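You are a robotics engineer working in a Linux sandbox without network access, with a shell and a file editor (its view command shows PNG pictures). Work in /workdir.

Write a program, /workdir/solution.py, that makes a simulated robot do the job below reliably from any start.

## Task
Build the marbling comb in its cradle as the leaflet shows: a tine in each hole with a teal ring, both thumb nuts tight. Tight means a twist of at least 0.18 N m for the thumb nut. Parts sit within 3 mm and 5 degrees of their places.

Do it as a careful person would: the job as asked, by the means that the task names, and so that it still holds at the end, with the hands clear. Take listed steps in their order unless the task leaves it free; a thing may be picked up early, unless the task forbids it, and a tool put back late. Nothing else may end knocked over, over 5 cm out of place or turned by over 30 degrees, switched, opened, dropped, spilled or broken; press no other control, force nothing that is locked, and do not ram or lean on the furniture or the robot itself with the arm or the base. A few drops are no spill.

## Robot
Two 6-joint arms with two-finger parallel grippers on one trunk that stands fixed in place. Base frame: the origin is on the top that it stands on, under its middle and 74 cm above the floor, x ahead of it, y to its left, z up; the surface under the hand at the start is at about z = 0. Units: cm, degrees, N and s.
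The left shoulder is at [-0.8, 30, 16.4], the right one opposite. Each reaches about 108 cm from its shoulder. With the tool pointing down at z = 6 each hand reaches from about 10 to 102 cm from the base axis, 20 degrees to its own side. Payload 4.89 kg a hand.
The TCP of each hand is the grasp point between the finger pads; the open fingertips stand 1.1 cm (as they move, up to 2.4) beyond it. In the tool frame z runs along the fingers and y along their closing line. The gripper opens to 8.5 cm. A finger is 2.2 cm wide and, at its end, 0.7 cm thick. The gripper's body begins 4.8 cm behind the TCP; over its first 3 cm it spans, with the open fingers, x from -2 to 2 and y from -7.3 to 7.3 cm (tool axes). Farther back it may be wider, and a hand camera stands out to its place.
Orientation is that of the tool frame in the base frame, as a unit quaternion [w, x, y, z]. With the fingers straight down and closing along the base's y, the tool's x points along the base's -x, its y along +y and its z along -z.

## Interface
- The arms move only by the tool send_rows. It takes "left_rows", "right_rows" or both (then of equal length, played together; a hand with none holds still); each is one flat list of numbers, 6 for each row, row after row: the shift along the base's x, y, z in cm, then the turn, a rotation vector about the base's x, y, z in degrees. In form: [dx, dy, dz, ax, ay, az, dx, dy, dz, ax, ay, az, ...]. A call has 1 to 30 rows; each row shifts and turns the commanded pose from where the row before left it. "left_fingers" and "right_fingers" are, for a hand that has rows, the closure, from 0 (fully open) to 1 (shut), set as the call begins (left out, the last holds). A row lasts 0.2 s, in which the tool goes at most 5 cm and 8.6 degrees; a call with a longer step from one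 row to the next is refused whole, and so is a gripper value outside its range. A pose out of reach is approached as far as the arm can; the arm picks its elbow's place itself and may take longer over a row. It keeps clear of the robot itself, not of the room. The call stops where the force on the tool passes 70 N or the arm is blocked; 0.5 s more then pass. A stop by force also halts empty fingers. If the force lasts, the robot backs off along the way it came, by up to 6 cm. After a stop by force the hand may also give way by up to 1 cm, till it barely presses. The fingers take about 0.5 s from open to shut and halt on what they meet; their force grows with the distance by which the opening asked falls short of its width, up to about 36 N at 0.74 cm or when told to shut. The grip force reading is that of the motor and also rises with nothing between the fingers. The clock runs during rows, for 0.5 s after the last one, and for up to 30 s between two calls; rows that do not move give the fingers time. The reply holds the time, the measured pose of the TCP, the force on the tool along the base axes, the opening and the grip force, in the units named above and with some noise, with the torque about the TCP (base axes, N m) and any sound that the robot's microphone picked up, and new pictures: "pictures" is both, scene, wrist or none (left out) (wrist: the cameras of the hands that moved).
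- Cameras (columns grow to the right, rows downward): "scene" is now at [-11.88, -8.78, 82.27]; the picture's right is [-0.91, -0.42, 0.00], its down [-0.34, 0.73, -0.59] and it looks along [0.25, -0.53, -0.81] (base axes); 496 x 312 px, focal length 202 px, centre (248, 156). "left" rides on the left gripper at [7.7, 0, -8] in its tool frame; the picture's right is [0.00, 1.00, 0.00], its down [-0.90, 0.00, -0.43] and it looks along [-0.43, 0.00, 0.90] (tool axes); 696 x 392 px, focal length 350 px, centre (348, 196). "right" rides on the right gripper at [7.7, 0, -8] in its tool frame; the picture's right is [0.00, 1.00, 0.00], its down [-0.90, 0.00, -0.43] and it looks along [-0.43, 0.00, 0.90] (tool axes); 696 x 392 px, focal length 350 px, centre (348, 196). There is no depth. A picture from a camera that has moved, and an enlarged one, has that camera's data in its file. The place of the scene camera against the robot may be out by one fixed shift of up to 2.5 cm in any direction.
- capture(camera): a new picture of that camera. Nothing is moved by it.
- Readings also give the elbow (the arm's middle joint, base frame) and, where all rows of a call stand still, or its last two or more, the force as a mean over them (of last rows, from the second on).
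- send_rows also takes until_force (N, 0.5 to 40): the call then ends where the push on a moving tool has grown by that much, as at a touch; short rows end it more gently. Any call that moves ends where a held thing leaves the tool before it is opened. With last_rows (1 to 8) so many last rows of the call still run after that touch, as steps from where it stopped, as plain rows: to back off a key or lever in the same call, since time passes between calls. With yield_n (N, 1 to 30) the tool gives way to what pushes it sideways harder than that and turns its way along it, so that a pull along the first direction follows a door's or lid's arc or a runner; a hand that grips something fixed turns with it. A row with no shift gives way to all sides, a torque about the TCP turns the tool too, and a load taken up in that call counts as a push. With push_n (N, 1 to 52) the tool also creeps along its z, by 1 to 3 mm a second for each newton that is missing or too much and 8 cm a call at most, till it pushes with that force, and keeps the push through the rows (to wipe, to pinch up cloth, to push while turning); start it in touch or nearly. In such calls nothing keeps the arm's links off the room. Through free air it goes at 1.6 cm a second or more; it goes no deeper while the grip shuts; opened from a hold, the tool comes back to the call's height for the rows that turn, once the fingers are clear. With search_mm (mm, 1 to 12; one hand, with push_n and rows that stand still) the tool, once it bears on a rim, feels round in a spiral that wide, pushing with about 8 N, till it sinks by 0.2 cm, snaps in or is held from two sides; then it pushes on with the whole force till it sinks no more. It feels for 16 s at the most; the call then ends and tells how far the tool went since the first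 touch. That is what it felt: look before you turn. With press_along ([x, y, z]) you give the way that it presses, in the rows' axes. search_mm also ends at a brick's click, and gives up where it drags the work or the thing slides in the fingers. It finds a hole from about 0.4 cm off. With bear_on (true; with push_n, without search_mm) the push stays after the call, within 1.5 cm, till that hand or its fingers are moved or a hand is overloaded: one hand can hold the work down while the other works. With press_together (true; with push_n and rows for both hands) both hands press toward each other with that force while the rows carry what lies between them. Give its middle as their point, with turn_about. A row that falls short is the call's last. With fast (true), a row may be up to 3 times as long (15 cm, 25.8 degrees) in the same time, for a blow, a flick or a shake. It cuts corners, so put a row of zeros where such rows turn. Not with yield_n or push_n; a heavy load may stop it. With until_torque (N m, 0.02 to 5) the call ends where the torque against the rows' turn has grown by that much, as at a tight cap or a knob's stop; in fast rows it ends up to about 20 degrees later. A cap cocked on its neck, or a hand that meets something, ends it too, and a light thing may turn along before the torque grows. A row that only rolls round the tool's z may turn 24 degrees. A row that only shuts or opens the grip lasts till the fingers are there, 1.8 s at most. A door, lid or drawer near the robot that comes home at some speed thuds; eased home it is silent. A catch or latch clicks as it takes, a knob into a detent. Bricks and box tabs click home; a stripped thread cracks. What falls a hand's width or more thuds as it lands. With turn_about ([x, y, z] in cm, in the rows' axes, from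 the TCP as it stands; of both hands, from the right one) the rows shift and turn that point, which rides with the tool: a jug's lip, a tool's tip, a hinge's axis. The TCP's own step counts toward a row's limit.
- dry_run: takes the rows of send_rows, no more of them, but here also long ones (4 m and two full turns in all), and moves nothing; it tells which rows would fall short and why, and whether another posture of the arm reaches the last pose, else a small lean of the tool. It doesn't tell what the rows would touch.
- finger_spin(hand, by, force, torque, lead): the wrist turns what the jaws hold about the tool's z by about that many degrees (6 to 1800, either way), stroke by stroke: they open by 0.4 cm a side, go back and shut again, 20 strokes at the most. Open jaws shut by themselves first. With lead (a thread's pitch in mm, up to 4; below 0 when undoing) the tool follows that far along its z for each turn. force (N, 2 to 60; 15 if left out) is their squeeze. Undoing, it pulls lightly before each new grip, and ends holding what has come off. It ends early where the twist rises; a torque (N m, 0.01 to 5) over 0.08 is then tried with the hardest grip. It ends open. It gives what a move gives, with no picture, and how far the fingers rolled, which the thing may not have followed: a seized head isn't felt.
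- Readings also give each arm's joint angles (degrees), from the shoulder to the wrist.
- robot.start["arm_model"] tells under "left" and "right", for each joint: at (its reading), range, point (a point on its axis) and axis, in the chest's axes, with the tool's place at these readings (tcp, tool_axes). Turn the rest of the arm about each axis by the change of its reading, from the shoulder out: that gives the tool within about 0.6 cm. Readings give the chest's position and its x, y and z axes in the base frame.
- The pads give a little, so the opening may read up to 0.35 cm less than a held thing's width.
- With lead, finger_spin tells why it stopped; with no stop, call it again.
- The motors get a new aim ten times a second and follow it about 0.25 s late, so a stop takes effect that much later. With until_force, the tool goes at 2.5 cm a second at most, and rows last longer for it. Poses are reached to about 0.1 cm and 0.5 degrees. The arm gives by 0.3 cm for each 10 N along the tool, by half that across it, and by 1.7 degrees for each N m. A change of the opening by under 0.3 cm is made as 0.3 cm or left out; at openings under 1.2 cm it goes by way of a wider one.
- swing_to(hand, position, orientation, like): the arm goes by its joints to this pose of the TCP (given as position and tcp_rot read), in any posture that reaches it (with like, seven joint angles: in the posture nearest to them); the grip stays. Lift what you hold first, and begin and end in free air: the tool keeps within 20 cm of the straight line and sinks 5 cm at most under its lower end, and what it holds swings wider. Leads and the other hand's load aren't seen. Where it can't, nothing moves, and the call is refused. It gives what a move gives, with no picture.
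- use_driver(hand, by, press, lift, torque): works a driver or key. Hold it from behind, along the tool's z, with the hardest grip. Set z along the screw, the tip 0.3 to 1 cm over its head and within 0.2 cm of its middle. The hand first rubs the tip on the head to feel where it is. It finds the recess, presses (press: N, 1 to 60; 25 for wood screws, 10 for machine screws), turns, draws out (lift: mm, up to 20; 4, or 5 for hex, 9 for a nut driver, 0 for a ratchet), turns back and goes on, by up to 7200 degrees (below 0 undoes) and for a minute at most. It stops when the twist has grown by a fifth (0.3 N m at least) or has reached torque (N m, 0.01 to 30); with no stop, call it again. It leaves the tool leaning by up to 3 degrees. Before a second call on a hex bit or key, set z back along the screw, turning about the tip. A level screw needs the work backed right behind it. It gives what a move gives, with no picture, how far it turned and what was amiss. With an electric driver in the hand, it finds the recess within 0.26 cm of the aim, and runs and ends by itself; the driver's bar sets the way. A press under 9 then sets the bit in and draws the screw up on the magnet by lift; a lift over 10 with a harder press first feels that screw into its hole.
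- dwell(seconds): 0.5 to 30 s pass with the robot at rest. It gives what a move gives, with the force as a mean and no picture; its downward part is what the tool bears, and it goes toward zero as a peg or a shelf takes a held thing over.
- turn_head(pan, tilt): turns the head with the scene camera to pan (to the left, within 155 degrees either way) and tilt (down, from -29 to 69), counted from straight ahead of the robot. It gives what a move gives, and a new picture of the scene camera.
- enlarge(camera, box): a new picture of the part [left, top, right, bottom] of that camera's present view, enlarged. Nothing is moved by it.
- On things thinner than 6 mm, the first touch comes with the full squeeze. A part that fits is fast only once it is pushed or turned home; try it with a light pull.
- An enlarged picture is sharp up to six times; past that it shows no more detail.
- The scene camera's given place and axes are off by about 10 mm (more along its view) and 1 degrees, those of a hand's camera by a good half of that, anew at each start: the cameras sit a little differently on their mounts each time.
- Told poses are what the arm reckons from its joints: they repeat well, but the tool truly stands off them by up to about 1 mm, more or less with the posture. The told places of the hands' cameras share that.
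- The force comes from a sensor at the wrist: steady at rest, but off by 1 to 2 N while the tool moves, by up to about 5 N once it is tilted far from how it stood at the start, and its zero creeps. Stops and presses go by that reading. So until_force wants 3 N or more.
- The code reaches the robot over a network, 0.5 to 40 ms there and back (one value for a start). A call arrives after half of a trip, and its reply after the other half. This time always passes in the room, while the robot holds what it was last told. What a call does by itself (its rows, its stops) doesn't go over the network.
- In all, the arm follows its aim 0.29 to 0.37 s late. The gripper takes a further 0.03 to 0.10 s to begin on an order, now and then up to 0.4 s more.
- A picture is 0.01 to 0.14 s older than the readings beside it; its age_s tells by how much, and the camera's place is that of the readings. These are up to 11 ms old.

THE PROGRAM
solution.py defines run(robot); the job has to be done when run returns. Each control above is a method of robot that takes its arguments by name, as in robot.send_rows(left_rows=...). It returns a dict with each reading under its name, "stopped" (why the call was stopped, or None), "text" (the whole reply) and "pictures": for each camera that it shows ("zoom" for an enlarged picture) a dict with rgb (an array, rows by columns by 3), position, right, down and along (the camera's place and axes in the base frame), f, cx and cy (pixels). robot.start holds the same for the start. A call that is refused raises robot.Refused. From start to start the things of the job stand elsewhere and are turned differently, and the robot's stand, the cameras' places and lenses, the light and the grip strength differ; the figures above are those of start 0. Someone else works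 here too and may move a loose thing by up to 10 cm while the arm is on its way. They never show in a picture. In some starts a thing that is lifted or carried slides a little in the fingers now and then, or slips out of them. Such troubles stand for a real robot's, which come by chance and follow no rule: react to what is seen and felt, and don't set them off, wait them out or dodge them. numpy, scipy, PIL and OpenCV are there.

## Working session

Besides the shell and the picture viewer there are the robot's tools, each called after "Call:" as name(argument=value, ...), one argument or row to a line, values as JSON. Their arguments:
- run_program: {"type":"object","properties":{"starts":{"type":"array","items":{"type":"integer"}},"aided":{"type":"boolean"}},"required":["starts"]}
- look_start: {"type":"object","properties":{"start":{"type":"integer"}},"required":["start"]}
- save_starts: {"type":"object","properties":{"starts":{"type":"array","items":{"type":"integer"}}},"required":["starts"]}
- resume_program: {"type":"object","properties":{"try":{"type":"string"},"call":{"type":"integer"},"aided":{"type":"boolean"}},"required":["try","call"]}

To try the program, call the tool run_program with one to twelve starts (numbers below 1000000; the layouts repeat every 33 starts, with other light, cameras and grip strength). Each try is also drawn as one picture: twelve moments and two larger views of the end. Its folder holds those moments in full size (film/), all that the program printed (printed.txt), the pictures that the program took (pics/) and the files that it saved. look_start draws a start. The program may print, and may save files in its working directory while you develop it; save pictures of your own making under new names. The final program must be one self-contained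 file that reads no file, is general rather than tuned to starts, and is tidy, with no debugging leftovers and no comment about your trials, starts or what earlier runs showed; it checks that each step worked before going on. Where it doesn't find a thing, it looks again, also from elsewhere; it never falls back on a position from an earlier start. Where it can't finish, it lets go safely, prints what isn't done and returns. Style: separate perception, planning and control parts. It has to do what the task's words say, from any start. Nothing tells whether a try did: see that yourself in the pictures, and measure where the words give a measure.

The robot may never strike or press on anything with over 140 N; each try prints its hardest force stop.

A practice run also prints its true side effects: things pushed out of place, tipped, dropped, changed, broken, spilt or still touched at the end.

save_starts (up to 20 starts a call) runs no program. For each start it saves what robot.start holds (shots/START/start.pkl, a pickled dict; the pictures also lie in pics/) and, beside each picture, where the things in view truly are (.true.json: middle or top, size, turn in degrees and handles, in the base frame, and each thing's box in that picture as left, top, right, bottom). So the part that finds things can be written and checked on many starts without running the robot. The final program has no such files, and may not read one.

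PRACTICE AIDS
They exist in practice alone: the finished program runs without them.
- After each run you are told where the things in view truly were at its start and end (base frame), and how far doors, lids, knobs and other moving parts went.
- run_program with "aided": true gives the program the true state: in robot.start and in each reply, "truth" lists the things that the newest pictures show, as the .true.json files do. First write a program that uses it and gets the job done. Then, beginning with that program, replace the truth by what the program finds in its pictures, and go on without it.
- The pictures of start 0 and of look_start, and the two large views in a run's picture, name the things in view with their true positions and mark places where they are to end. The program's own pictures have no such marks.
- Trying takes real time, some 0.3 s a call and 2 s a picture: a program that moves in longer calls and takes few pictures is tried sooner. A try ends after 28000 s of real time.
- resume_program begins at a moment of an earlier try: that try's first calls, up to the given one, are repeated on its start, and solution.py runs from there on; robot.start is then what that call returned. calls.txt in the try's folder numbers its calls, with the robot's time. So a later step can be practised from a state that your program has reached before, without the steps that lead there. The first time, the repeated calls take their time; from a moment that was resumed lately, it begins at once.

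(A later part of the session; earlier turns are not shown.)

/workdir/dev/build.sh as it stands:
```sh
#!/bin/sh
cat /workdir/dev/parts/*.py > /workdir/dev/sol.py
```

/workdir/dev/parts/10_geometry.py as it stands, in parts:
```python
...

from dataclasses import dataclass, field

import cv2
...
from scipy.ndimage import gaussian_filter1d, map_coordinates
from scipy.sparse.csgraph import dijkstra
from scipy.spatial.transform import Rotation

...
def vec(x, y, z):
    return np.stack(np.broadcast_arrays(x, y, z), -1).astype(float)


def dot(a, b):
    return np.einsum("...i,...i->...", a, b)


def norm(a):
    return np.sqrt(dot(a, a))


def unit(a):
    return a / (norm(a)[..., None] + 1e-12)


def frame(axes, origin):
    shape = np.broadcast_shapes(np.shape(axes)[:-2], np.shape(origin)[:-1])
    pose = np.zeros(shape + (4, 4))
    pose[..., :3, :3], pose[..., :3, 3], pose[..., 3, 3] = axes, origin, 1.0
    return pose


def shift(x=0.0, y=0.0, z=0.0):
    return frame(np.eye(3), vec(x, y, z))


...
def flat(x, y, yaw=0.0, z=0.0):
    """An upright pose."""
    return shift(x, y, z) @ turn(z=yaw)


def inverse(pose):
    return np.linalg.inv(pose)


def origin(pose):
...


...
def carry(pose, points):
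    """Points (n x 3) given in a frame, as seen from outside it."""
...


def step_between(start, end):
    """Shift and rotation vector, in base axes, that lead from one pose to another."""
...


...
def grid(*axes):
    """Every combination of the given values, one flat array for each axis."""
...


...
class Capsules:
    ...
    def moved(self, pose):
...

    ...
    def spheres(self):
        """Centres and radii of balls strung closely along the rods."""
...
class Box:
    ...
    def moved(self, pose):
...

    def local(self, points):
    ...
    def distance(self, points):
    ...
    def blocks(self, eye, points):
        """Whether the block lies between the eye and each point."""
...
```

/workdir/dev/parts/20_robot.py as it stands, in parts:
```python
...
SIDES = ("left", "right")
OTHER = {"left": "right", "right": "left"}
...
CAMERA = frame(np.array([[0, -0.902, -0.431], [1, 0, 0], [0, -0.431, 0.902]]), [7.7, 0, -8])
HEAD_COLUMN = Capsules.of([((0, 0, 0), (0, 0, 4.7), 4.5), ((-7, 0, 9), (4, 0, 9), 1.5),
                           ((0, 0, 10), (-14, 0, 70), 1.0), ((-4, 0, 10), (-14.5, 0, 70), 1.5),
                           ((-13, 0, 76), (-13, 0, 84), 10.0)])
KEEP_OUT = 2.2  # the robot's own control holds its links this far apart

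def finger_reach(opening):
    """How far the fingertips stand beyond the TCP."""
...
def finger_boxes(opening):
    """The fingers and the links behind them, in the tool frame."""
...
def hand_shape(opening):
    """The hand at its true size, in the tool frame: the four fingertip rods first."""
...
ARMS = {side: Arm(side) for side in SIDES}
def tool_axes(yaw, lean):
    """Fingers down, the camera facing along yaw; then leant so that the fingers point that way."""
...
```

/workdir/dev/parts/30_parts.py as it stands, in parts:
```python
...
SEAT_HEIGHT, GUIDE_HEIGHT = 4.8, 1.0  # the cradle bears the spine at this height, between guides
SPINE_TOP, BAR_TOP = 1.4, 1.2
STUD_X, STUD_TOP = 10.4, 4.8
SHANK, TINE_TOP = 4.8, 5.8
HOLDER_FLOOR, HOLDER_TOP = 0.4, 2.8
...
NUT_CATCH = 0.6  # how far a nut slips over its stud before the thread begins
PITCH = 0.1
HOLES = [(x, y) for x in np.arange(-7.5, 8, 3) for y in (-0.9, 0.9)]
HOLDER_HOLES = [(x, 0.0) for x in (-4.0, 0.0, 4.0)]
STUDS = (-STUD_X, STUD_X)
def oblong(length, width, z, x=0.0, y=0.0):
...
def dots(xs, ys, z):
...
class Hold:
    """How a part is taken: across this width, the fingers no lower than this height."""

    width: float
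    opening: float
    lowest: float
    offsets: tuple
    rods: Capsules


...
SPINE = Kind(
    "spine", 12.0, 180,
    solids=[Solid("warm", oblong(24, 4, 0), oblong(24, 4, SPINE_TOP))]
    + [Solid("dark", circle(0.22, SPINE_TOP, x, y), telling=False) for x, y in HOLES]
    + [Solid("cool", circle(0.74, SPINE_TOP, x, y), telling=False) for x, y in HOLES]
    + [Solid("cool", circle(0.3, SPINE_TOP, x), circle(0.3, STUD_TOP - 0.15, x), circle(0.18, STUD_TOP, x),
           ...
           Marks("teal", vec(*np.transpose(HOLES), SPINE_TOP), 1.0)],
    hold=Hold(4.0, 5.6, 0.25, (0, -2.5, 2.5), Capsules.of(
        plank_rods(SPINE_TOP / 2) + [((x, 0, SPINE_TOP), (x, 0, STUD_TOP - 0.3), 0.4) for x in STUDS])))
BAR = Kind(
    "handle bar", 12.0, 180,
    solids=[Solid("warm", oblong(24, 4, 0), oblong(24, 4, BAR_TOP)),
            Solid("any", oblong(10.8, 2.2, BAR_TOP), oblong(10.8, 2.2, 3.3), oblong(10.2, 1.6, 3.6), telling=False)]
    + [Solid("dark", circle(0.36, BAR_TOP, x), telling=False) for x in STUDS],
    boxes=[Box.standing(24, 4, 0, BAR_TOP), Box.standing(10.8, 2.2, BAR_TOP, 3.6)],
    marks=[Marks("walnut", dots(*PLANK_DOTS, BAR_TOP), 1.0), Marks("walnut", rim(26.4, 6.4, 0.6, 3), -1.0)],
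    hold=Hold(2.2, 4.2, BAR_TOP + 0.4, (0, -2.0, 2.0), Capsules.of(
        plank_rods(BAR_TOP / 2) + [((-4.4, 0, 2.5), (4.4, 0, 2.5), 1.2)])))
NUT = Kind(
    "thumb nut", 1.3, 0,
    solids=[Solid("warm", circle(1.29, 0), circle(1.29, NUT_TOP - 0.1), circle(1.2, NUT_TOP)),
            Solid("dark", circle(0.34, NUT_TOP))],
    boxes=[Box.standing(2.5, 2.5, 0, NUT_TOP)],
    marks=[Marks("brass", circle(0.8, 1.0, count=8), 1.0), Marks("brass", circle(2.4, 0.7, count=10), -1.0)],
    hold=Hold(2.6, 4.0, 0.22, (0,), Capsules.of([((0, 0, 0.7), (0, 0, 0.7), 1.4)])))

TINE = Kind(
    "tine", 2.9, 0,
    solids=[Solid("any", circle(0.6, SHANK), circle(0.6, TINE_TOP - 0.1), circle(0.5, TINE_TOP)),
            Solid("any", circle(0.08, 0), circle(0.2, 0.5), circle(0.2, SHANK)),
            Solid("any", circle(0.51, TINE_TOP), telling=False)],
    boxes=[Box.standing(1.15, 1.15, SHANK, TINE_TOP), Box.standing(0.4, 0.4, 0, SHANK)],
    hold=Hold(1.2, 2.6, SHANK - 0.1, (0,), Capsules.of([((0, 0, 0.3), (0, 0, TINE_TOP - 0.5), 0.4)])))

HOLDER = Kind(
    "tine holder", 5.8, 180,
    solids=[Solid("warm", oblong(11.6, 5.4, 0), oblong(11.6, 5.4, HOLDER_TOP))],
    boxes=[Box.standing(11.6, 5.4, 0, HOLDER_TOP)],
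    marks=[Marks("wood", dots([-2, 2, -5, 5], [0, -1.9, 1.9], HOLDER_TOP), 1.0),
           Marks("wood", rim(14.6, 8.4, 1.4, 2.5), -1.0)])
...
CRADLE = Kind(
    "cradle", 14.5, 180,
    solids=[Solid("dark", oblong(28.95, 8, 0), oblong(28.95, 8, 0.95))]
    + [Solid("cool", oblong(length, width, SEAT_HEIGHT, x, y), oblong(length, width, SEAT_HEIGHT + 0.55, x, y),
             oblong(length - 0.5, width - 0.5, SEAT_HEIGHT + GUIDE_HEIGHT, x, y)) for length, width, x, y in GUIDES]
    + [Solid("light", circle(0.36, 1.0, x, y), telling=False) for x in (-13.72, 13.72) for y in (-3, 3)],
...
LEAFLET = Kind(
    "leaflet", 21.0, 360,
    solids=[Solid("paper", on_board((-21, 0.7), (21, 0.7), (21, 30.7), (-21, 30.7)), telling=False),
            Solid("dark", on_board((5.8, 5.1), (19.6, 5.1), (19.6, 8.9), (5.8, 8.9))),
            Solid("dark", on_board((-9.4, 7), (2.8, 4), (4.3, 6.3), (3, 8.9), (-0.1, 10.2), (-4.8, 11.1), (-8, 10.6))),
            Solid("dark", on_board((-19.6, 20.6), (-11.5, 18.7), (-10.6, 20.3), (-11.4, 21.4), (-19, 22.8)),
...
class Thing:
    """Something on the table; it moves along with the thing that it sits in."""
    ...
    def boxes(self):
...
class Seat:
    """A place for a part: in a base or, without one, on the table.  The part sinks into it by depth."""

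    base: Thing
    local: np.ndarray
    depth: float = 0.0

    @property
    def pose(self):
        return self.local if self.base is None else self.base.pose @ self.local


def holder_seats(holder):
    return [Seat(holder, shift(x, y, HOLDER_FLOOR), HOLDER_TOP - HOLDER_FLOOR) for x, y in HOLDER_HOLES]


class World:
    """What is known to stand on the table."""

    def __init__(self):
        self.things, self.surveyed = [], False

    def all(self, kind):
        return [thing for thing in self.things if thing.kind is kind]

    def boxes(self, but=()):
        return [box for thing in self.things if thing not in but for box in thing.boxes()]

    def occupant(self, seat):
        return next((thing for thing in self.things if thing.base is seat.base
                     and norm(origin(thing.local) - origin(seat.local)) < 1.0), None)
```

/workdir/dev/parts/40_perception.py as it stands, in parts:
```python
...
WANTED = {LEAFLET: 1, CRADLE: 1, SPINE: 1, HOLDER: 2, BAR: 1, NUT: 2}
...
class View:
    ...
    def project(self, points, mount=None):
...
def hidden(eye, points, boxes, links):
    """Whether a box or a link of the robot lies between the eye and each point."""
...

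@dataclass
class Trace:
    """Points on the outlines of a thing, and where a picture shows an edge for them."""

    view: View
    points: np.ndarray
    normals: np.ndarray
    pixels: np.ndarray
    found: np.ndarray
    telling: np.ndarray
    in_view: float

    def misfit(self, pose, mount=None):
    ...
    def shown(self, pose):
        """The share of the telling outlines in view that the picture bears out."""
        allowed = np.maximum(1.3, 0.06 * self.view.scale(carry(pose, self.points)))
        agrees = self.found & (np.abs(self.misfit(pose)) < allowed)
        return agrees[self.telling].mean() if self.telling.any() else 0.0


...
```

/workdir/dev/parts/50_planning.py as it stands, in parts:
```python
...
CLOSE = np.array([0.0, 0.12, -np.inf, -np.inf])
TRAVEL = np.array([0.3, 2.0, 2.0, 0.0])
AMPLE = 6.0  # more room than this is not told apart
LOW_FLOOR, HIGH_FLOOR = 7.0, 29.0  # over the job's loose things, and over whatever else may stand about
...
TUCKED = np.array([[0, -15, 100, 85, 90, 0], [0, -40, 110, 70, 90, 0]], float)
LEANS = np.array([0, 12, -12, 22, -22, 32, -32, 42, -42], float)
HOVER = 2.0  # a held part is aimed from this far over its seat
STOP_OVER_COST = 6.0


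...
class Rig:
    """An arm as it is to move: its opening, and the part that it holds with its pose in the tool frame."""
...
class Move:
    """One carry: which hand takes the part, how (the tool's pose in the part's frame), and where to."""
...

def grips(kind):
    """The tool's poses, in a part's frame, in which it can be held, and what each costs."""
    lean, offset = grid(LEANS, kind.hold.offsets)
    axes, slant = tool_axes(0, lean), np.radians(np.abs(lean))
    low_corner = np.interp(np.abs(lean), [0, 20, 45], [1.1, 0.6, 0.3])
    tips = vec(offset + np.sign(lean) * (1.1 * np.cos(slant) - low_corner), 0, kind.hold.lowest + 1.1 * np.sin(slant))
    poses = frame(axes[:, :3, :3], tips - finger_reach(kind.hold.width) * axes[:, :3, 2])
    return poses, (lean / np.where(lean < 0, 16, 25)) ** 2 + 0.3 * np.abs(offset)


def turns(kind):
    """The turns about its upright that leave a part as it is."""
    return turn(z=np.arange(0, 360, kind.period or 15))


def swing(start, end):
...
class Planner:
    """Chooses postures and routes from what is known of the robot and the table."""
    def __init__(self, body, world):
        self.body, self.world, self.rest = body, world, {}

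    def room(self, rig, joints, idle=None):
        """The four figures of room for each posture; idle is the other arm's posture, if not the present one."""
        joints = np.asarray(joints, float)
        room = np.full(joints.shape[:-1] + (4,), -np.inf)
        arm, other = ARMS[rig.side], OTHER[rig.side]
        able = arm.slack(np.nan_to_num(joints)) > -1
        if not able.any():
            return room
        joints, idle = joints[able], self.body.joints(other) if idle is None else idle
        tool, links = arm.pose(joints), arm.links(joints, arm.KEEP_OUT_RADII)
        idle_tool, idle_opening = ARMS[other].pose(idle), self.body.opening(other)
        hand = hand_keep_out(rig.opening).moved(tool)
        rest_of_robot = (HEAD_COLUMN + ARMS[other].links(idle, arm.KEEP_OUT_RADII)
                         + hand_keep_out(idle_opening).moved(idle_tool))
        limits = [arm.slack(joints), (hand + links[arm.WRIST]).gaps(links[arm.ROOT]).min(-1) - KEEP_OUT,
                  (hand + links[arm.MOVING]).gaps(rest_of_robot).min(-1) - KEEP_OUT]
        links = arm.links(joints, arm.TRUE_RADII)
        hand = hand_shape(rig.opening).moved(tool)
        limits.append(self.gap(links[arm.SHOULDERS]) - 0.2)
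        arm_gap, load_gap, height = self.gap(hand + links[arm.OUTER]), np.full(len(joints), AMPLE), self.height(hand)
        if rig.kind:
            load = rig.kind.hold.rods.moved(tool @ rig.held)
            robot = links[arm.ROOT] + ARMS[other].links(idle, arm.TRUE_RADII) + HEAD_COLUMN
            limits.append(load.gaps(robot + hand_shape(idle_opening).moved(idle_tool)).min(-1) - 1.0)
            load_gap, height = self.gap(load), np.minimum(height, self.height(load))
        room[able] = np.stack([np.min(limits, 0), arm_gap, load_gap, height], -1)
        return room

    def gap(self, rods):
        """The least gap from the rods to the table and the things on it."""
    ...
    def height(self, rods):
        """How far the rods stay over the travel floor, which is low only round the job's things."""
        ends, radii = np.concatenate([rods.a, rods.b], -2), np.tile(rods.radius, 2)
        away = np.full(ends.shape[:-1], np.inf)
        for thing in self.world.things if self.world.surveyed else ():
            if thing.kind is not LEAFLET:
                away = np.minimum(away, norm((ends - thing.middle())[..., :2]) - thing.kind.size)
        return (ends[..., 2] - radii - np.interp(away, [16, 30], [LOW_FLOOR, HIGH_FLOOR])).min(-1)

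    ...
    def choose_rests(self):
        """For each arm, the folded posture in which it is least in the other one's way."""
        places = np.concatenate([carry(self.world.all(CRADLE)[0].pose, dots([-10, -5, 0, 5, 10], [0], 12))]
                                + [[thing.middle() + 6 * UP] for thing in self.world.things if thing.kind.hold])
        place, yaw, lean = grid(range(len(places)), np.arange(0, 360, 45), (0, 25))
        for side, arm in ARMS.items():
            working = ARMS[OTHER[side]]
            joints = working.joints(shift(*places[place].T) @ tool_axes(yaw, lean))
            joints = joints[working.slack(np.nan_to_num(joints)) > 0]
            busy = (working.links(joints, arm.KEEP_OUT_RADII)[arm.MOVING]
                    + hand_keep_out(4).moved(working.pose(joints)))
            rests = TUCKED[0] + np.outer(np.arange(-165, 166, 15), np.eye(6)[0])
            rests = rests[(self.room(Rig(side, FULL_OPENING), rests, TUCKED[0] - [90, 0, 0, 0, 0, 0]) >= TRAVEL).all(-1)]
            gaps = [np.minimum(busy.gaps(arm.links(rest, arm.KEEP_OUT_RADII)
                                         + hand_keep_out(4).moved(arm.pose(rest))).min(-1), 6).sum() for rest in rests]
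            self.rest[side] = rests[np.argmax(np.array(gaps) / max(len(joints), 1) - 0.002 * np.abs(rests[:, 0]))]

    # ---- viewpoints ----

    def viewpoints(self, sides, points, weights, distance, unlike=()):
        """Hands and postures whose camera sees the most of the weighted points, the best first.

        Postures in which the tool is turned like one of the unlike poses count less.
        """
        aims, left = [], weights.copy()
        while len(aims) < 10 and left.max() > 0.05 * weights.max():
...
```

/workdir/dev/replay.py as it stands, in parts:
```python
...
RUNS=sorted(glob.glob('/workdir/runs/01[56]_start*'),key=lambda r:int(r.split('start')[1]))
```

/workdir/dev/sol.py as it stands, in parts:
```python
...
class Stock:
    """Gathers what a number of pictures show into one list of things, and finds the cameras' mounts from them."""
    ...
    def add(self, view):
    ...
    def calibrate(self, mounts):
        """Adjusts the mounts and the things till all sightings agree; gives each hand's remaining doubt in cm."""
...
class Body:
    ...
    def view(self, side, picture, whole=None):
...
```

View /workdir/pics/m.png

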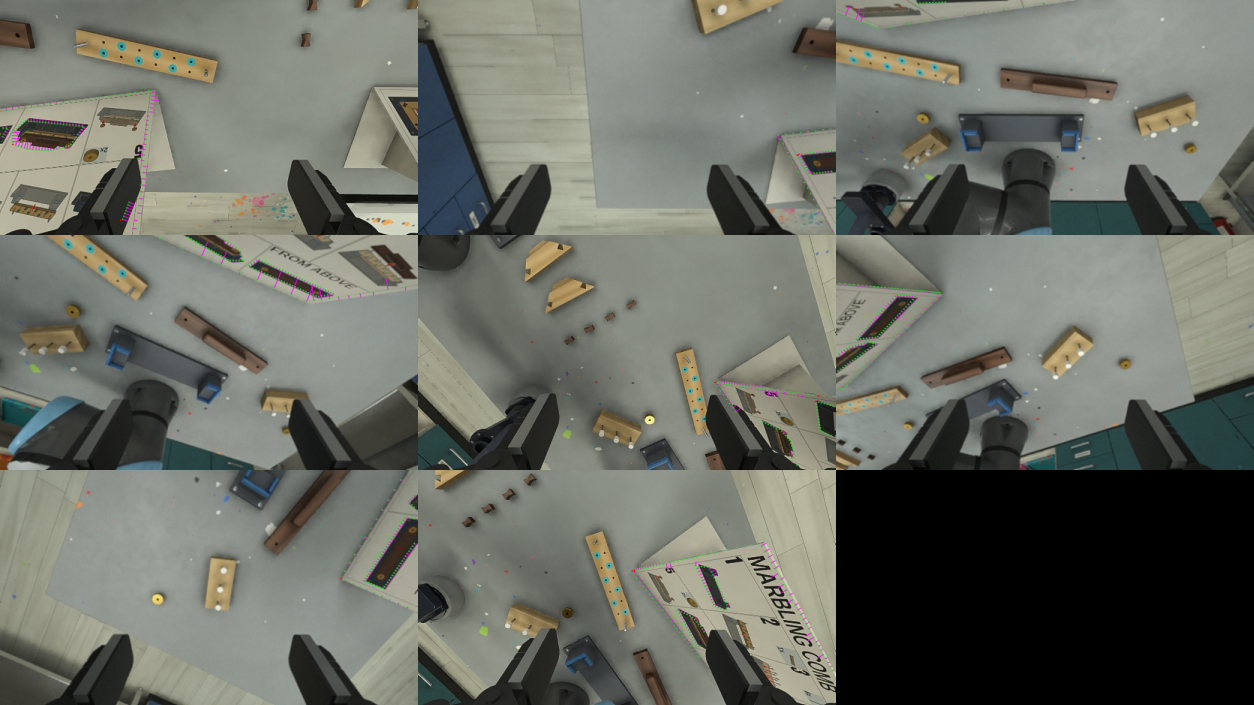

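```bash
cd /workdir; python3 - <<'E'
def sub(p,*pairs):
    p='/workdir/dev/parts/'+p; s=open(p).read()
    for a,b in pairs:
        assert a in s,(p,a); s=s.replace(a,b)
    open(p,'w').write(s)
sub('10_geometry.py',('from dataclasses import dataclass, field\n','from contextlib import contextmanager\nfrom dataclasses import dataclass, field\nfrom functools import cache\n'),
 ('from scipy.sparse','from scipy.optimize import linear_sum_assignment\nfrom scipy.sparse'),
 ('from scipy.spatial.transform','from scipy.spatial import ConvexHull\nfrom scipy.spatial.transform'))
sub('20_robot.py',("KEEP_OUT = 2.2  # the robot's own control holds its links this far apart","KEEP_OUT = 1.0  # the robot's own control holds its links this far apart, or up to 1.2 more"))
sub('30_parts.py',('''    """How a part is taken: across this width, the fingers no lower than this height."""

    width: float
    opening: float
    lowest: float
    offsets: tuple
    rods: Capsules
''','''    """How a part is handled."""

    width: float  # between the pads
    opening: float
    lowest: float  # height of the fingertips on the part
    offsets: tuple  # from its middle, along it
    touch: float  # a push that tells that it has met something
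    rods: Capsules  # its shape while carried
'''),
("Hold(4.0, 5.6, 0.25, (0, -2.5, 2.5), ","Hold(4.0, 5.6, 0.25, (0, -2.5, 2.5), 12.0, "),
("(0, -2.0, 2.0), Caps","(0, -2.0, 2.0), 8.0, Caps"),
("Hold(2.6, 4.0, 0.22, (0,), ","Hold(2.6, 3.8, 0.25, (0,), 6.0, "),
("Hold(1.2, 2.6, SHANK - 0.1, (0,), ","Hold(1.2, 2.4, SHANK - 0.1, (0,), 4.0, "),
('''    """A place for a part: in a base or, without one, on the table.  The part sinks into it by depth."""

    base: Thing
    local: np.ndarray
    depth: float = 0.0
''','''    """A place for a part: in a base or, without one, on the table."""

    base: Thing
    local: np.ndarray
    depth: float = 0.0  # how far the part sinks into it
    fall: float = 0.0  # the last of that way, which it goes by itself where the fingers have no room
'''),
("HOLDER_TOP - HOLDER_FLOOR) for","HOLDER_TOP - HOLDER_FLOOR, 0.15) for"),
("        self.things, self.surveyed = [], False\n","        self.things = []\n        self.bare = np.zeros((0, 3))  # points, 1 cm apart, at which nothing unknown stands\n"),
('''    def occupant(self, seat):
''','''    @contextmanager
    def supposing(self, without=(), added=()):
        things = self.things
        self.things = [thing for thing in things if thing not in without] + list(added)
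        try:
            yield
        finally:
            self.things = things

    def occupant(self, seat):
'''))
sub('40_perception.py',('''        return agrees[self.telling].mean() if self.telling.any() else 0.0
''','''        lengthwise = unit(np.diff(self.view.project(carry(pose, [(0, 0, 0), (1, 0, 0)])), axis=0))
        ends = np.abs(dot(self.normals, lengthwise)) > 0.7
        groups = [agrees[self.telling & these] for these in (ends, ~ends)]
        weights = [min(len(group), 8) for group in groups]
        return sum(group.mean() * w for group, w in zip(groups, weights) if w) / max(sum(weights), 1)
'''),
('"""The share of the telling outlines in view that the picture bears out."""','"""The share of the telling outlines in view that the picture bears out; ends count as much as sides."""'))
p='/workdir/dev/parts/50_planning.py'; s=open(p).read()
head=s[:s.index('    # ---- viewpoints ----')]
for a,b in [
("TRAVEL = np.array([0.3, 2.0, 2.0, 0.0])","TRAVEL = np.array([1.5, 2.0, 2.0, 0.0])"),
("LEANS = np.array([0, 12, -12, 22, -22, 32, -32, 42, -42], float)","LEANS = np.array([0, 12, -12, 22, -22, 32, -32, 42], float)"),
("STOP_OVER_COST = 6.0\n","STAND_OFF = 9.0  # the empty hand comes and goes along its own axis, and looks from this far back\nSTOP_OVER_COST = 8.0\n"),
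(s[s.index('def grips(kind):'):s.index('def turns(kind):')],'''@cache
def grips(kind):
    """The tool's poses, in a part's frame, in which it can be held, and what each costs."""
    lean, offset = grid(LEANS[(LEANS > -15) | (kind.period > 0)], kind.hold.offsets)
    axes, slant = tool_axes(0, lean), np.radians(np.abs(lean))
    low_corner = np.interp(np.abs(lean), [0, 20, 45], [1.1, 0.6, 0.3])
    tips = vec(offset + np.sign(lean) * (1.1 * np.cos(slant) - low_corner), 0, kind.hold.lowest + 1.1 * np.sin(slant))
    poses = frame(axes[:, :3, :3], tips - finger_reach(kind.hold.width) * axes[:, :3, 2])
    centres, radii = hand_shape(kind.hold.opening).moved(poses).spheres()
    clear = np.min([box.distance(centres) - radii for box in kind.boxes], (0, 2)) > 0.2
    return poses[clear], ((lean / np.where(lean < 0, 16, 25)) ** 2 + 0.3 * np.abs(offset))[clear]


'''),
("        self.body, self.world, self.rest = body, world, {}\n","        self.body, self.world, self.rest, self.known = body, world, {}, {}\n\n    def idle(self, side):\n        \"\"\"The posture of the other arm while this one works.\"\"\"\n        return self.rest.get(OTHER[side], self.body.joints(OTHER[side]))\n"),
("limits.append(self.gap(links[arm.SHOULDERS]) - 0.2)","limits.append(4 * (self.gap(links[arm.SHOULDERS]) - 0.2))"),
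("self.world.things if self.world.surveyed else ():","self.world.things if self.rest else ():"),
("self.rest[side] = rests[np.argmax(np.array(gaps) / max(len(joints), 1) - 0.002 * np.abs(rests[:, 0]))]","chosen[side] = rests[np.argmax(np.array(gaps) / max(len(joints), 1) - 0.0005 * np.abs(rests[:, 0]))]\n        self.rest = chosen"),
("        for side, arm in ARMS.items():\n            working","        chosen = {}\n        for side, arm in ARMS.items():\n            working"),
]:
    assert a in head,a; head=head.replace(a,b)
tail='''    def sweep(self, side):
        """The headings between which the arm's shoulder can turn from its rest without meeting a thing."""
        arm, headings = ARMS[side], np.arange(-180.0, 181, 2)
        links = arm.links(TUCKED[0] + np.outer(headings, np.eye(6)[0]), arm.TRUE_RADII)
        barred, rest = headings[self.gap(links[arm.SHOULDERS]) < 0.5], self.rest[side][0]
        return barred[barred < rest].max(initial=-180) + 2, barred[barred > rest].min(initial=180) - 2

    # ---- viewpoints ----

    def viewpoints(self, sides, points, weights, distance, unlike=()):
        """Hands and postures whose camera sees the most of the weighted points, the best first.

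        Postures in which the tool is turned like one of the unlike poses count less.
        """
        aims, left = [], weights.copy()
        while len(aims) < 10 and left.max() > 0.05 * weights.max():
            aims.append(points[left.argmax()])
            left[norm(points - aims[-1]) < 0.3 * distance] = 0
        aims.append(np.average(points, axis=0, weights=weights))
        aim, yaw, slope = grid(range(len(aims)), np.arange(0, 360, 30), (0, 18, 36))
        axes = (tool_axes(yaw, slope - 25.5) @ CAMERA)[:, :3, :3]
        tools = frame(axes, np.array(aims)[aim] - distance * axes[:, :, 2]) @ inverse(CAMERA)
        leaflets, choices = [box for thing in self.world.all(LEAFLET) for box in thing.boxes()], []
        for side in sides:
            arm, other, idle = ARMS[side], ARMS[OTHER[side]], self.idle(side)
            rig, joints = Rig(side, self.body.opening(side)), arm.joints(tools)
            low, high = self.sweep(side) if self.rest else (-180, 180)
            fine = ((self.room(rig, joints, idle) >= TRAVEL + [0.5, 0.5, 0, 0]).all(-1)
                    & (joints[:, 0] > low) & (joints[:, 0] < high))
            joints, poses = joints[fine], tools[fine]
            in_tool = carry(inverse(poses), points)
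            x, y, z = np.moveaxis(carry(inverse(CAMERA), in_tool), -1, 0)
            seen = (np.abs(x) < 0.88 * z) & (np.abs(y) < 0.48 * z) & (norm(vec(x, y, z)) < 1.5 * distance)
            for box in finger_boxes(rig.opening):
                seen &= ~box.blocks(origin(CAMERA), in_tool)
            worth = 1 / (1 + swing(self.body.joints(side), joints) / 400)
            for pose in unlike:
                worth = worth * np.clip(norm(step_between(pose, poses)[:, 3:]) / 110, 0.05, 1)
            in_the_way = HEAD_COLUMN + other.links(idle, arm.TRUE_RADII) + hand_shape(4)[8:].moved(other.pose(idle))
            for k in np.argsort(-(seen @ weights) * worth)[:50]:
                links = in_the_way + arm.links(joints[k], arm.TRUE_RADII)[arm.ROOT]
                clear = ~hidden(origin(poses[k] @ CAMERA), points[seen[k]], leaflets, links)
                choices.append((weights[seen[k]] @ clear * worth[k], side, joints[k]))
        return [choice[1:] for choice in sorted(choices, key=lambda choice: -choice[0]) if choice[0] > 0]

    # ---- carries ----

    def strain(self, side, kind, tools, held, rise):
        """What it costs to work at each pose of the tool; infinite where it cannot be done.

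        The empty hand needs its stand-off behind the pose, the loaded one a rise above it.
        """
        arm, idle, (low, high) = ARMS[side], self.idle(side), self.sweep(side)
        joints = arm.joints(np.stack([tools, tools @ shift(z=-STAND_OFF), shift(z=rise) @ tools]))
        with np.errstate(invalid="ignore"):
            fine = ((swing(joints[:1], joints) < 45) & (joints[..., 0] > low) & (joints[..., 0] < high)).all(0)
        room = np.full(tools.shape[:-2] + (4,), np.inf)
        for stage, loaded in zip(joints, (False, False, True)):
            load = (kind, np.broadcast_to(held, tools.shape)[fine]) if loaded else ()
            room[fine] = np.minimum(room[fine], self.room(Rig(side, kind.hold.opening, *load), stage[fine], idle))
            fine &= (room >= CLOSE).all(-1)
        cost = 6 * np.clip(1 - room[..., 0] / 3.2, 0, 1) ** 2 + 2 * np.clip(1 - room[..., 1] / 0.6, 0, 1) ** 2
        return np.where(fine, cost, np.inf)

    def ways(self, side, kind, pose, rise):
        """What it costs to hold a part at that pose, for each of its grips and turns."""
        key = (side, kind, rise, np.array([pose] + [thing.pose for thing in self.world.things]).tobytes())
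        if key not in self.known:
            holds = grips(kind)[0][:, None]
            able = np.isfinite(ARMS[side].joints(pose @ turns(kind) @ holds)).all(-1)
            self.known[key] = np.full(able.shape, np.inf)
            if able.any():
                held = np.broadcast_to(inverse(holds), able.shape + (4, 4))[able]
                self.known[key][able] = self.strain(side, kind, (pose @ turns(kind) @ holds)[able], held, rise)
        return self.known[key]

    def moves(self, part, seat):
        """The carries that take the part straight to the seat, the best first."""
        kind, moves = part.kind, []
        holds, costs = grips(kind)
        for side in SIDES:
            with self.world.supposing(without=[part]):
                takes = self.ways(side, kind, part.pose, lift_for(part))
                if not np.isfinite(takes).any():
                    continue
                puts = self.ways(side, kind, shift(z=seat.fall) @ seat.pose, seat.depth + HOVER)
            reach = swing(self.body.joints(side), ARMS[side].joints(part.pose @ turns(kind) @ holds[:, None]))
            totals = takes + np.nan_to_num(reach) / 250 + (costs + puts.min(1))[:, None]
            moves += [Move(totals[g, t], side, turns(kind)[t] @ holds[g], seat)
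                      for g, t in np.argwhere(np.isfinite(totals))]
        return sorted(moves, key=lambda move: move.cost)

    def cost(self, part, seat):
        return min([move.cost for move in self.moves(part, seat)[:1]], default=np.inf)

    def free_seats(self, part, near):
        """Places where the part can be set down for a while, those near the given point first."""
        if part.kind is TINE:
            seats = [seat for holder in self.world.all(HOLDER) for seat in holder_seats(holder)]
            return sorted([seat for seat in seats if not self.world.occupant(seat)],
                          key=lambda seat: norm(origin(seat.pose) - near))
        bare, (length, width) = self.world.bare, part.kind.boxes[0].half[:2]
        middles = bare[(bare[:, :2] % 3 == 0).all(1)]
        place, yaw = grid(range(len(middles)), np.arange(0, part.kind.period or 1, 30))
        poses = flat(*middles[place, :2].T, yaw)
        patch = dots(np.arange(-length - 1, length + 1.1), np.arange(-width - 2, width + 2.1), 0)
        cells = np.round(carry(poses, patch)) @ [1000, 1, 0]
        poses = poses[np.isin(cells, bare @ [1000, 1, 0]).mean(1) > 0.95]
        with self.world.supposing(without=[part]):
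            rods = part.kind.hold.rods.moved(poses)
            centres, radii = rods.spheres()
            poses = poses[np.min([box.distance(centres) - radii for box in self.world.boxes()], (0, 2)) > 2.5]
        return [Seat(None, pose) for pose in poses[np.argsort(norm(origin(poses) - near))]]

    def stop_overs(self, part, seat, meanwhile=()):
        """Carries to places from which the part can go on to the seat, with the given things added by then."""
        found, seats = [], self.free_seats(part, (origin(seat.pose) + origin(part.pose)) / 2)
        for count, stop in enumerate(seats[:12] + seats[12::max(1, len(seats) // 50)]):
            with self.world.supposing(without=[part], added=meanwhile):
                onward = self.cost(Thing(part.kind, stop.local, stop.base), seat)
            if np.isfinite(onward):
                found += [Move(move.cost + onward, move.side, move.grip, stop) for move in self.moves(part, stop)[:2]]
            if found and min(move.cost for move in found) < 3 + 0.2 * count:
                break
        return sorted(found, key=lambda move: move.cost)

    def options(self, part, seat, patience):
        """Carries that bring the part on toward the seat: straight ones up to that cost, stop-overs, the rest."""
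        straight = self.moves(part, seat)
        yield from [move for move in straight if move.cost < patience][:10]
        yield from self.stop_overs(part, seat)[:8]
        yield from [move for move in straight if move.cost >= patience][:10]

    def pairs(self, parts, seats):
        """Which part is to go to which seat, as cost, part and seat; the easiest first."""
        with self.world.supposing(without=[part for part in parts if part.kind is TINE]):
            costs = np.array([[min(self.cost(part, seat), 3 * STOP_OVER_COST) for seat in seats] for part in parts])
        pairs = [(costs[p, s], parts[p], seats[s]) for p, s in zip(*linear_sum_assignment(costs))]
        return sorted(pairs, key=lambda pair: pair[0])

    def puts(self, rig, seat):
        """The poses, in the seat's frame, at which the held part can be let go; the best first."""
        for fall in seat.fall * np.arange(1, 4):
            places = shift(z=fall) @ turns(rig.kind)
            tools, rise = seat.pose @ places @ inverse(rig.held), seat.depth + HOVER
            costs = self.strain(rig.side, rig.kind, tools, rig.held, rise)
            if np.isfinite(costs).any():
                costs += np.nan_to_num(swing(self.body.joints(rig.side), ARMS[rig.side].joints(tools))) / 250
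                return [places[k] for k in np.argsort(costs) if np.isfinite(costs[k])]
        return []

    def strokes(self, nut):
        """Ways to turn a nut clockwise on its stud, the best first."""
        holds, costs = grips(NUT)
        step, strokes = 360 / len(turns(NUT)), []
        for side in SIDES:
            with self.world.supposing(without=[nut]):
                ways = np.maximum(*[self.ways(side, NUT, shift(z=z) @ nut.pose, 0.0) for z in (0, -nut.local[2, 3] + NUT_DOWN)])
            joints = ARMS[side].joints(nut.pose @ turns(NUT) @ holds[:, None])
            for g, first in np.argwhere(np.isfinite(ways)):
                worst = ways[g, first]
                for count in range(1, int(LONGEST_STROKE / step) + 1):
                    before, at = first - count + 1, first - count
                    worst = max(worst, ways[g, at])
                    if not np.isfinite(worst) or swing(joints[g, before], joints[g, at]) > 25:
                        break
                    cost = worst + 0.3 * costs[g] + 360 / (count * step)
                    strokes.append(Stroke(cost, side, turns(NUT)[first] @ holds[g], count * step))
        return sorted(strokes, key=lambda stroke: stroke.cost)


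def lift_for(part):
    """How far a part has to be raised to be clear of where it sits."""
    return max(LOW_FLOOR + 0.5 - part.pose[2, 3], 3.0 if part.base is None else SHANK + 1.5 if part.kind is TINE else 4.0)


'''
head=head.replace('''@cache
def grips''','''@dataclass
class Stroke:
    """How a nut is turned: which hand, its pose in the nut's frame at the stroke's start, and how far it turns."""

    cost: float
    side: str
    grip: np.ndarray
    arc: float


@cache
def grips''').replace("STOP_OVER_COST = 8.0\n","STOP_OVER_COST = 8.0\nLONGEST_STROKE = 210.0\n")
open(p,'w').write(head+tail)
sub('30_parts.py',("PITCH = 0.1\n","BAR_SEAT = SPINE_TOP + TINE_TOP - SHANK  # the bar lies on the tines' heads\nNUT_DOWN = BAR_SEAT + BAR_TOP\nPITCH = 0.1\n"),
('''class World:''','''def spine_seat(cradle):
    return Seat(cradle, shift(z=SEAT_HEIGHT), GUIDE_HEIGHT)


def tine_seats(spine, holes):
    return [Seat(spine, shift(x, y, SPINE_TOP - SHANK), SHANK, 0.45) for x, y in holes]


def bar_seat(spine):
    return Seat(spine, shift(z=BAR_SEAT), STUD_TOP - BAR_SEAT)


def nut_seats(spine):
    return [Seat(spine, shift(x, 0, STUD_TOP - NUT_CATCH), NUT_CATCH) for x in STUDS]


class World:'''))
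E
sh dev/build.sh; cat > dev/t9.py <<'E'
# planner on surveyed layouts
from replay import *
import time
class B:
    def __init__(s): s.q=dict(left=np.array([0,-15,100,85,90,0.]),right=np.array([-40,-15,100,85,90,0.]))
    def joints(s,side): return s.q[side]
    def opening(s,side): return 4.
    def pose(s,side): return ARMS[side].pose(s.q[side])
def lean(g): return round(np.degrees(np.arctan2((g[:3,2]@g[:3,0]*0+np.hypot(g[0,2],g[1,2]))*np.sign(-g[2,0]*-1 if False else -g[2,0]),-g[2,2])))
def layout(r):
    c=r+'/things.pkl'
    if not os.path.exists(c):
        b,views,truth=load(r); st=Stock()
        for v in views: st.add(v)
        th=st.things(); st.calibrate(b.mounts); L=[(t.kind.name,t.pose) for t in th]
        if 'leaflet' not in [n for n,_ in L]: t=[x for x in truth if 'leaflet' in x['name']][0]; L.append(('leaflet',flat(*t['centre'][:2],t['yaw'])))
        pickle.dump(L,open(c,'wb'))
    K={k.name:k for k in WANTED}; return [Thing(K[n],p) for n,p in pickle.load(open(c,'rb'))]
for r in RUNS[int(sys.argv[1])::int(sys.argv[2])]:
    w=World(); w.things=layout(r); b=B(); p=Planner(b,w); t0=time.time(); out=[]
    pts=np.concatenate([carry(t.pose,oblong(*(2*t.kind.boxes[0].half[:2]),0)) for t in w.things if t.kind is not LEAFLET])
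    H=ConvexHull(pts[:,:2]).equations; c=dots(np.arange(0,80),np.arange(-100,100),0); w.bare=c[(c[:,:2]@H[:,:2].T+H[:,2]).max(1)<4]
    for h in w.all(HOLDER): w.things+=[Thing(TINE,s.local,h) for s in holder_seats(h)]
    p.choose_rests(); b.q=dict(p.rest)
    def bring(part,seat):
        for k in range(3):
            m=next(p.options(part,seat,STOP_OVER_COST if k==0 else 99),None)
            if m is None: out.append('FAIL '+part.kind.name); part.base,part.local=seat.base,seat.local; return
            out.append(f"{part.kind.name[-3:]}:{m.side[0]}{lean(m.grip)}/{m.cost:.1f}"+('' if m.seat is seat else '>'))
            part.base,part.local=m.seat.base,m.seat.local
            if m.seat is seat: return
    sp=w.all(SPINE)[0]; bring(sp,spine_seat(w.all(CRADLE)[0]))
    seats=tine_seats(sp,[(x,.9*(-1)**k) for k,x in enumerate(np.arange(-7.5,8,3))])
    while seats:
        c,t,s=p.pairs([t for t in w.all(TINE) if t.base is not sp],seats)[0]; bring(t,s); seats=[x for x in seats if x is not s]
    bar=w.all(BAR)[0]; later=Thing(BAR,bar_seat(sp).local,sp)
    with w.supposing(without=[bar],added=[later]): prs=p.pairs(w.all(NUT),nut_seats(sp))
    for c,n,s in prs:
        if c>STOP_OVER_COST:
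            m=p.stop_overs(n,s,[later])
            if m: out.append(f"ferry:{m[0].side[0]}/{m[0].cost:.1f}"); n.local=m[0].seat.local
            else: out.append('NOFERRY')
    bring(bar,bar_seat(sp))
    for c,n,s in p.pairs(w.all(NUT),nut_seats(sp)): bring(n,s)
    for n in w.all(NUT):
        s=p.strokes(n); out.append(f"stroke:{s[0].side[0]}{lean(s[0].grip)}/{s[0].arc:.0f}/{s[0].cost:.1f}" if s else 'NOSTROKE')
    print(r.split('start')[1],round(w.all(CRADLE)[0].pose[1,3]),[int(v[0]) for v in p.rest.values()],' '.join(out),f'{time.time()-t0:.0f}s',flush=True)
E
cd dev; export OMP_NUM_THREADS=1; (python3 t9.py 0 2 > /tmp/a.txt 2>&1 &  python3 t9.py 1 2 > /tmp/b.txt 2>&1; wait); cat /tmp/a.txt /tmp/b.txt
```

```text
Traceback (most recent call last):
  File "/workdir/dev/t9.py", line 37, in <module>
    with w.supposing(without=[bar],added=[later]): prs=p.pairs(w.all(NUT),nut_seats(sp))
                                                       ~~~~~~~^^^^^^^^^^^^^^^^^^^^^^^^^^
  File "/workdir/dev/sol.py", line 1247, in pairs
    costs = np.array([[min(self.cost(part, seat), 3 * STOP_OVER_COST) for seat in seats] for part in parts])
                           ~~~~~~~~~^^^^^^^^^^^^
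  File "/workdir/dev/sol.py", line 1204, in cost
    return min([move.cost for move in self.moves(part, seat)[:1]], default=np.inf)
                                      ~~~~~~~~~~^^^^^^^^^^^^
  File "/workdir/dev/sol.py", line 1193, in moves
    takes = self.ways(side, kind, part.pose, lift_for(part))
  File "/workdir/dev/sol.py", line 1184, in ways
    self.known[key][able] = self.strain(side, kind, (pose @ turns(kind) @ holds)[able], held, rise)
                            ~~~~~~~~~~~^^^^^^^^^^^^^^^^^^^^^^^^^^^^^^^^^^^^^^^^^^^^^^^^^^^^^^^^^^^^
  File "/workdir/dev/sol.py", line 1170, in strain
    room[fine] = np.minimum(room[fine], self.room(Rig(side, kind.hold.opening, *load), stage[fine], idle))
                                        ~~~~~~~~~^^^^^^^^^^^^^^^^^^^^^^^^^^^^^^^^^^^^^^^^^^^^^^^^^^^^^^^^
  File "/workdir/dev/sol.py", line 1022, in room
    load = rig.kind.hold.rods.moved(tool @ rig.held)
                                    ~~~~~^~~~~~~~~~
ValueError: operands could not be broadcast together with remapped shapes [original->remapped]: (34,4,4)->(34,newaxis,newaxis) (36,4,4)->(36,newaxis,newaxis)  and requested shape (4,4)
1 -41 [0, 120] ine:l12/3.3 ine:l0/0.7 ine:l12/0.9 ine:l22/1.3 ine:r22/1.6 ine:r22/1.6 ine:r22/1.6 bar:r42/4.7 nut:l0/0.9 nut:l32/2.1 stroke:l12/210/2.1 stroke:r42/60/8.2 4s
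3 -41 [0, 120] ine:l12/2.8 ine:l0/0.6 ine:l0/0.7 ine:l12/0.8 ine:r22/1.7 ine:r22/1.7 ine:r22/2.1 ferry:r/3.2 bar:r42/5.0 nut:l0/0.7 nut:r32/3.3 stroke:r42/60/7.4 stroke:l12/210/2.1 4s
5 -41 [0, 120] ine:l12/3.0 ine:l0/0.6 ine:l0/0.7 ine:l12/0.8 ine:r22/1.6 ine:r22/1.6 ine:r22/2.2 bar:l22/2.0 nut:l0/0.8 nut:r32/2.5 stroke:r42/60/7.6 stroke:l12/210/2.1 4s
7 -36 [0, 120] ine:l12/1.1 ine:l12/0.7 ine:l12/0.7 ine:r0/1.1 ine:r12/1.2 ine:r12/1.2 ine:l12/1.3 bar:r32/2.6 nut:l0/0.8 nut:r32/2.5 stroke:r42/60/7.1 stroke:l12/210/2.1 5s
9 -41 [0, 120] ine:l12/3.0 ine:l0/0.6 ine:l12/0.7 ine:l12/0.8 ine:r22/1.7 ine:r22/1.7 ine:r22/2.2 ferry:r/4.1 bar:r42/4.5 nut:l0/0.9 nut:r42/3.7 stroke:r42/60/7.6 stroke:l12/210/2.1 4s
Traceback (most recent call last):
  File "/workdir/dev/t9.py", line 44, in <module>
    for c,n,s in p.pairs(w.all(NUT),nut_seats(sp)): bring(n,s)
                                                    ~~~~~^^^^^
  File "/workdir/dev/t9.py", line 27, in bring
    m=next(p.options(part,seat,STOP_OVER_COST if k==0 else 99),None)
  File "/workdir/dev/sol.py", line 1241, in options
    yield from self.stop_overs(part, seat)[:8]
               ~~~~~~~~~~~~~~~^^^^^^^^^^^^
  File "/workdir/dev/sol.py", line 1230, in stop_overs
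    onward = self.cost(Thing(part.kind, stop.local, stop.base), seat)
  File "/workdir/dev/sol.py", line 1204, in cost
    return min([move.cost for move in self.moves(part, seat)[:1]], default=np.inf)
                                      ~~~~~~~~~~^^^^^^^^^^^^
  File "/workdir/dev/sol.py", line 1193, in moves
    takes = self.ways(side, kind, part.pose, lift_for(part))
  File "/workdir/dev/sol.py", line 1184, in ways
    self.known[key][able] = self.strain(side, kind, (pose @ turns(kind) @ holds)[able], held, rise)
                            ~~~~~~~~~~~^^^^^^^^^^^^^^^^^^^^^^^^^^^^^^^^^^^^^^^^^^^^^^^^^^^^^^^^^^^^
  File "/workdir/dev/sol.py", line 1170, in strain
    room[fine] = np.minimum(room[fine], self.room(Rig(side, kind.hold.opening, *load), stage[fine], idle))
                                        ~~~~~~~~~^^^^^^^^^^^^^^^^^^^^^^^^^^^^^^^^^^^^^^^^^^^^^^^^^^^^^^^^
  File "/workdir/dev/sol.py", line 1022, in room
    load = rig.kind.hold.rods.moved(tool @ rig.held)
                                    ~~~~~^~~~~~~~~~
ValueError: operands could not be broadcast together with remapped shapes [original->remapped]: (11,4,4)->(11,newaxis,newaxis) (15,4,4)->(15,newaxis,newaxis)  and requested shape (4,4)
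```

```bash
cd /workdir; cat > dev/ed.py <<'E'
def sub(p,*pairs):
    p='/workdir/dev/parts/'+p; s=open(p).read()
    for a,b in pairs:
        assert s.count(a)==1,(p,s.count(a),a); s=s.replace(a,b)
    open(p,'w').write(s)
def cut(p,a,b):
    s=open('/workdir/dev/parts/'+p).read(); i=s.index(a); return s[i:s.index(b,i)]
E
cd dev; python3 - <<'E'
from ed import *
sub('50_planning.py',("rig.kind.hold.rods.moved(tool @ rig.held)","rig.kind.hold.rods.moved(tool @ np.broadcast_to(rig.held, able.shape + (4, 4))[able])"))
E
sh build.sh; export OMP_NUM_THREADS=1; (python3 t9.py 0 2 > /tmp/a.txt 2>&1 &  python3 t9.py 1 2 > /tmp/b.txt 2>&1; wait); cat /tmp/a.txt /tmp/b.txt
```

```text
0 -46 [0, 120] ine:l12/3.9 ine:l12/0.7 ine:l12/0.8 ine:l22/1.2 ine:r12/1.2 ine:r12/1.5 ine:r22/1.6 bar:r0/3.9> bar:l12/3.0 nut:l12/1.0 FAIL thumb nut stroke:l0/210/2.6 stroke:r42/45/9.0 8s
2 -41 [0, 120] ine:l12/3.2 ine:l0/0.6 ine:l12/0.9 ine:l22/1.3 ine:r22/1.6 ine:r22/1.6 ine:r22/1.6 bar:r42/4.6 nut:l0/0.8 nut:l32/2.3 stroke:l12/210/2.1 stroke:r42/60/8.0 4s
4 -36 [0, 120] ine:l0/1.0 ine:l12/0.7 ine:l12/0.7 ine:r12/1.2 ine:l12/1.3 ine:r12/1.3 ine:r12/1.3 bar:r32/2.4 nut:l22/1.2 nut:r22/1.6 stroke:l12/210/2.1 stroke:r42/60/7.1 5s
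6 -41 [0, 120] ine:l12/3.2 ine:l0/0.6 ine:l12/0.7 ine:l12/0.9 ine:r22/1.7 ine:r22/1.7 ine:r22/2.4 ferry:r/4.1 bar:l22/2.1 nut:l0/0.8 nut:r42/3.7 stroke:l12/210/2.1 stroke:r42/60/8.0 4s
8 -41 [0, 120] ine:l12/3.1 ine:l0/0.6 ine:l12/0.9 ine:l22/1.3 ine:r22/1.6 ine:r22/1.6 ine:r22/1.6 bar:r42/4.5 nut:l12/1.0 nut:r32/3.1 stroke:r42/60/7.8 stroke:l12/210/2.1 4s
10 -41 [0, 120] ine:l12/3.1 ine:l0/0.6 ine:l12/0.9 ine:l22/1.3 ine:r22/1.7 ine:r22/1.7 ine:r22/1.7 bar:l32/2.7 nut:l0/0.7 nut:r42/5.4 stroke:r42/60/7.8 stroke:l12/210/2.1 4s
12 -41 [0, 120] ine:l12/3.2 ine:l0/0.6 ine:l12/0.7 ine:l12/0.9 ine:r22/1.7 ine:r22/1.7 ine:r22/2.4 bar:l22/2.2 nut:l0/0.8 FAIL thumb nut stroke:l12/210/2.1 stroke:r42/60/8.0 8s
14 -46 [0, 120] ine:l12/4.1 ine:l12/0.7 ine:l12/0.8 ine:l22/1.2 ine:r12/1.2 ine:r12/1.5 ine:r22/1.6 bar:l32/5.4 nut:l0/0.8 nut:r42/4.1 stroke:l0/210/2.7 stroke:r42/45/9.1 4s
1 -41 [0, 120] ine:l12/3.3 ine:l0/0.7 ine:l12/0.9 ine:l22/1.3 ine:r22/1.6 ine:r22/1.6 ine:r22/1.6 bar:r42/4.7 nut:l0/0.9 nut:l32/2.1 stroke:l12/210/2.1 stroke:r42/60/8.2 4s
3 -41 [0, 120] ine:l12/2.8 ine:l0/0.6 ine:l0/0.7 ine:l12/0.8 ine:r22/1.7 ine:r22/1.7 ine:r22/2.1 ferry:r/3.2 bar:r42/5.0 nut:l0/0.7 nut:r32/3.3 stroke:r42/60/7.4 stroke:l12/210/2.1 4s
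5 -41 [0, 120] ine:l12/3.0 ine:l0/0.6 ine:l0/0.7 ine:l12/0.8 ine:r22/1.6 ine:r22/1.6 ine:r22/2.2 bar:l22/2.0 nut:l0/0.8 nut:r32/2.5 stroke:r42/60/7.6 stroke:l12/210/2.1 4s
7 -36 [0, 120] ine:l12/1.1 ine:l12/0.7 ine:l12/0.7 ine:r0/1.1 ine:r12/1.2 ine:r12/1.2 ine:l12/1.3 bar:r32/2.6 nut:l0/0.8 nut:r32/2.5 stroke:r42/60/7.1 stroke:l12/210/2.1 5s
9 -41 [0, 120] ine:l12/3.0 ine:l0/0.6 ine:l12/0.7 ine:l12/0.8 ine:r22/1.7 ine:r22/1.7 ine:r22/2.2 ferry:r/4.1 bar:r42/4.5 nut:l0/0.9 nut:r42/3.7 stroke:r42/60/7.6 stroke:l12/210/2.1 4s
11 -41 [0, 120] ine:l12/2.9 ine:l0/0.7 ine:l0/0.7 ine:l12/0.9 ine:r22/1.6 ine:r22/1.6 ine:r22/2.2 ferry:r/5.4 bar:l22/2.1 nut:l0/0.8 FAIL thumb nut stroke:l12/210/2.1 stroke:r42/60/7.6 8s
13 -41 [0, 120] ine:l12/2.9 ine:l0/0.6 ine:l12/0.8 ine:l22/1.3 ine:r22/1.7 ine:r22/1.7 ine:r22/1.7 ferry:r/8.6 bar:l32/2.6 nut:l0/0.9 nut:r42/3.8 stroke:l12/210/2.1 stroke:r42/60/7.5 5s
23 20 [135, -75] ine:l0/0.7 ine:l0/0.6 ine:l12/0.7 ine:l12/0.7 ine:l0/1.0 ine:l0/1.0 ine:l0/1.0 bar:l0/0.4 nut:l0/0.8 nut:l0/1.1 stroke:l12/210/2.1 stroke:r12/210/2.1 6s
```

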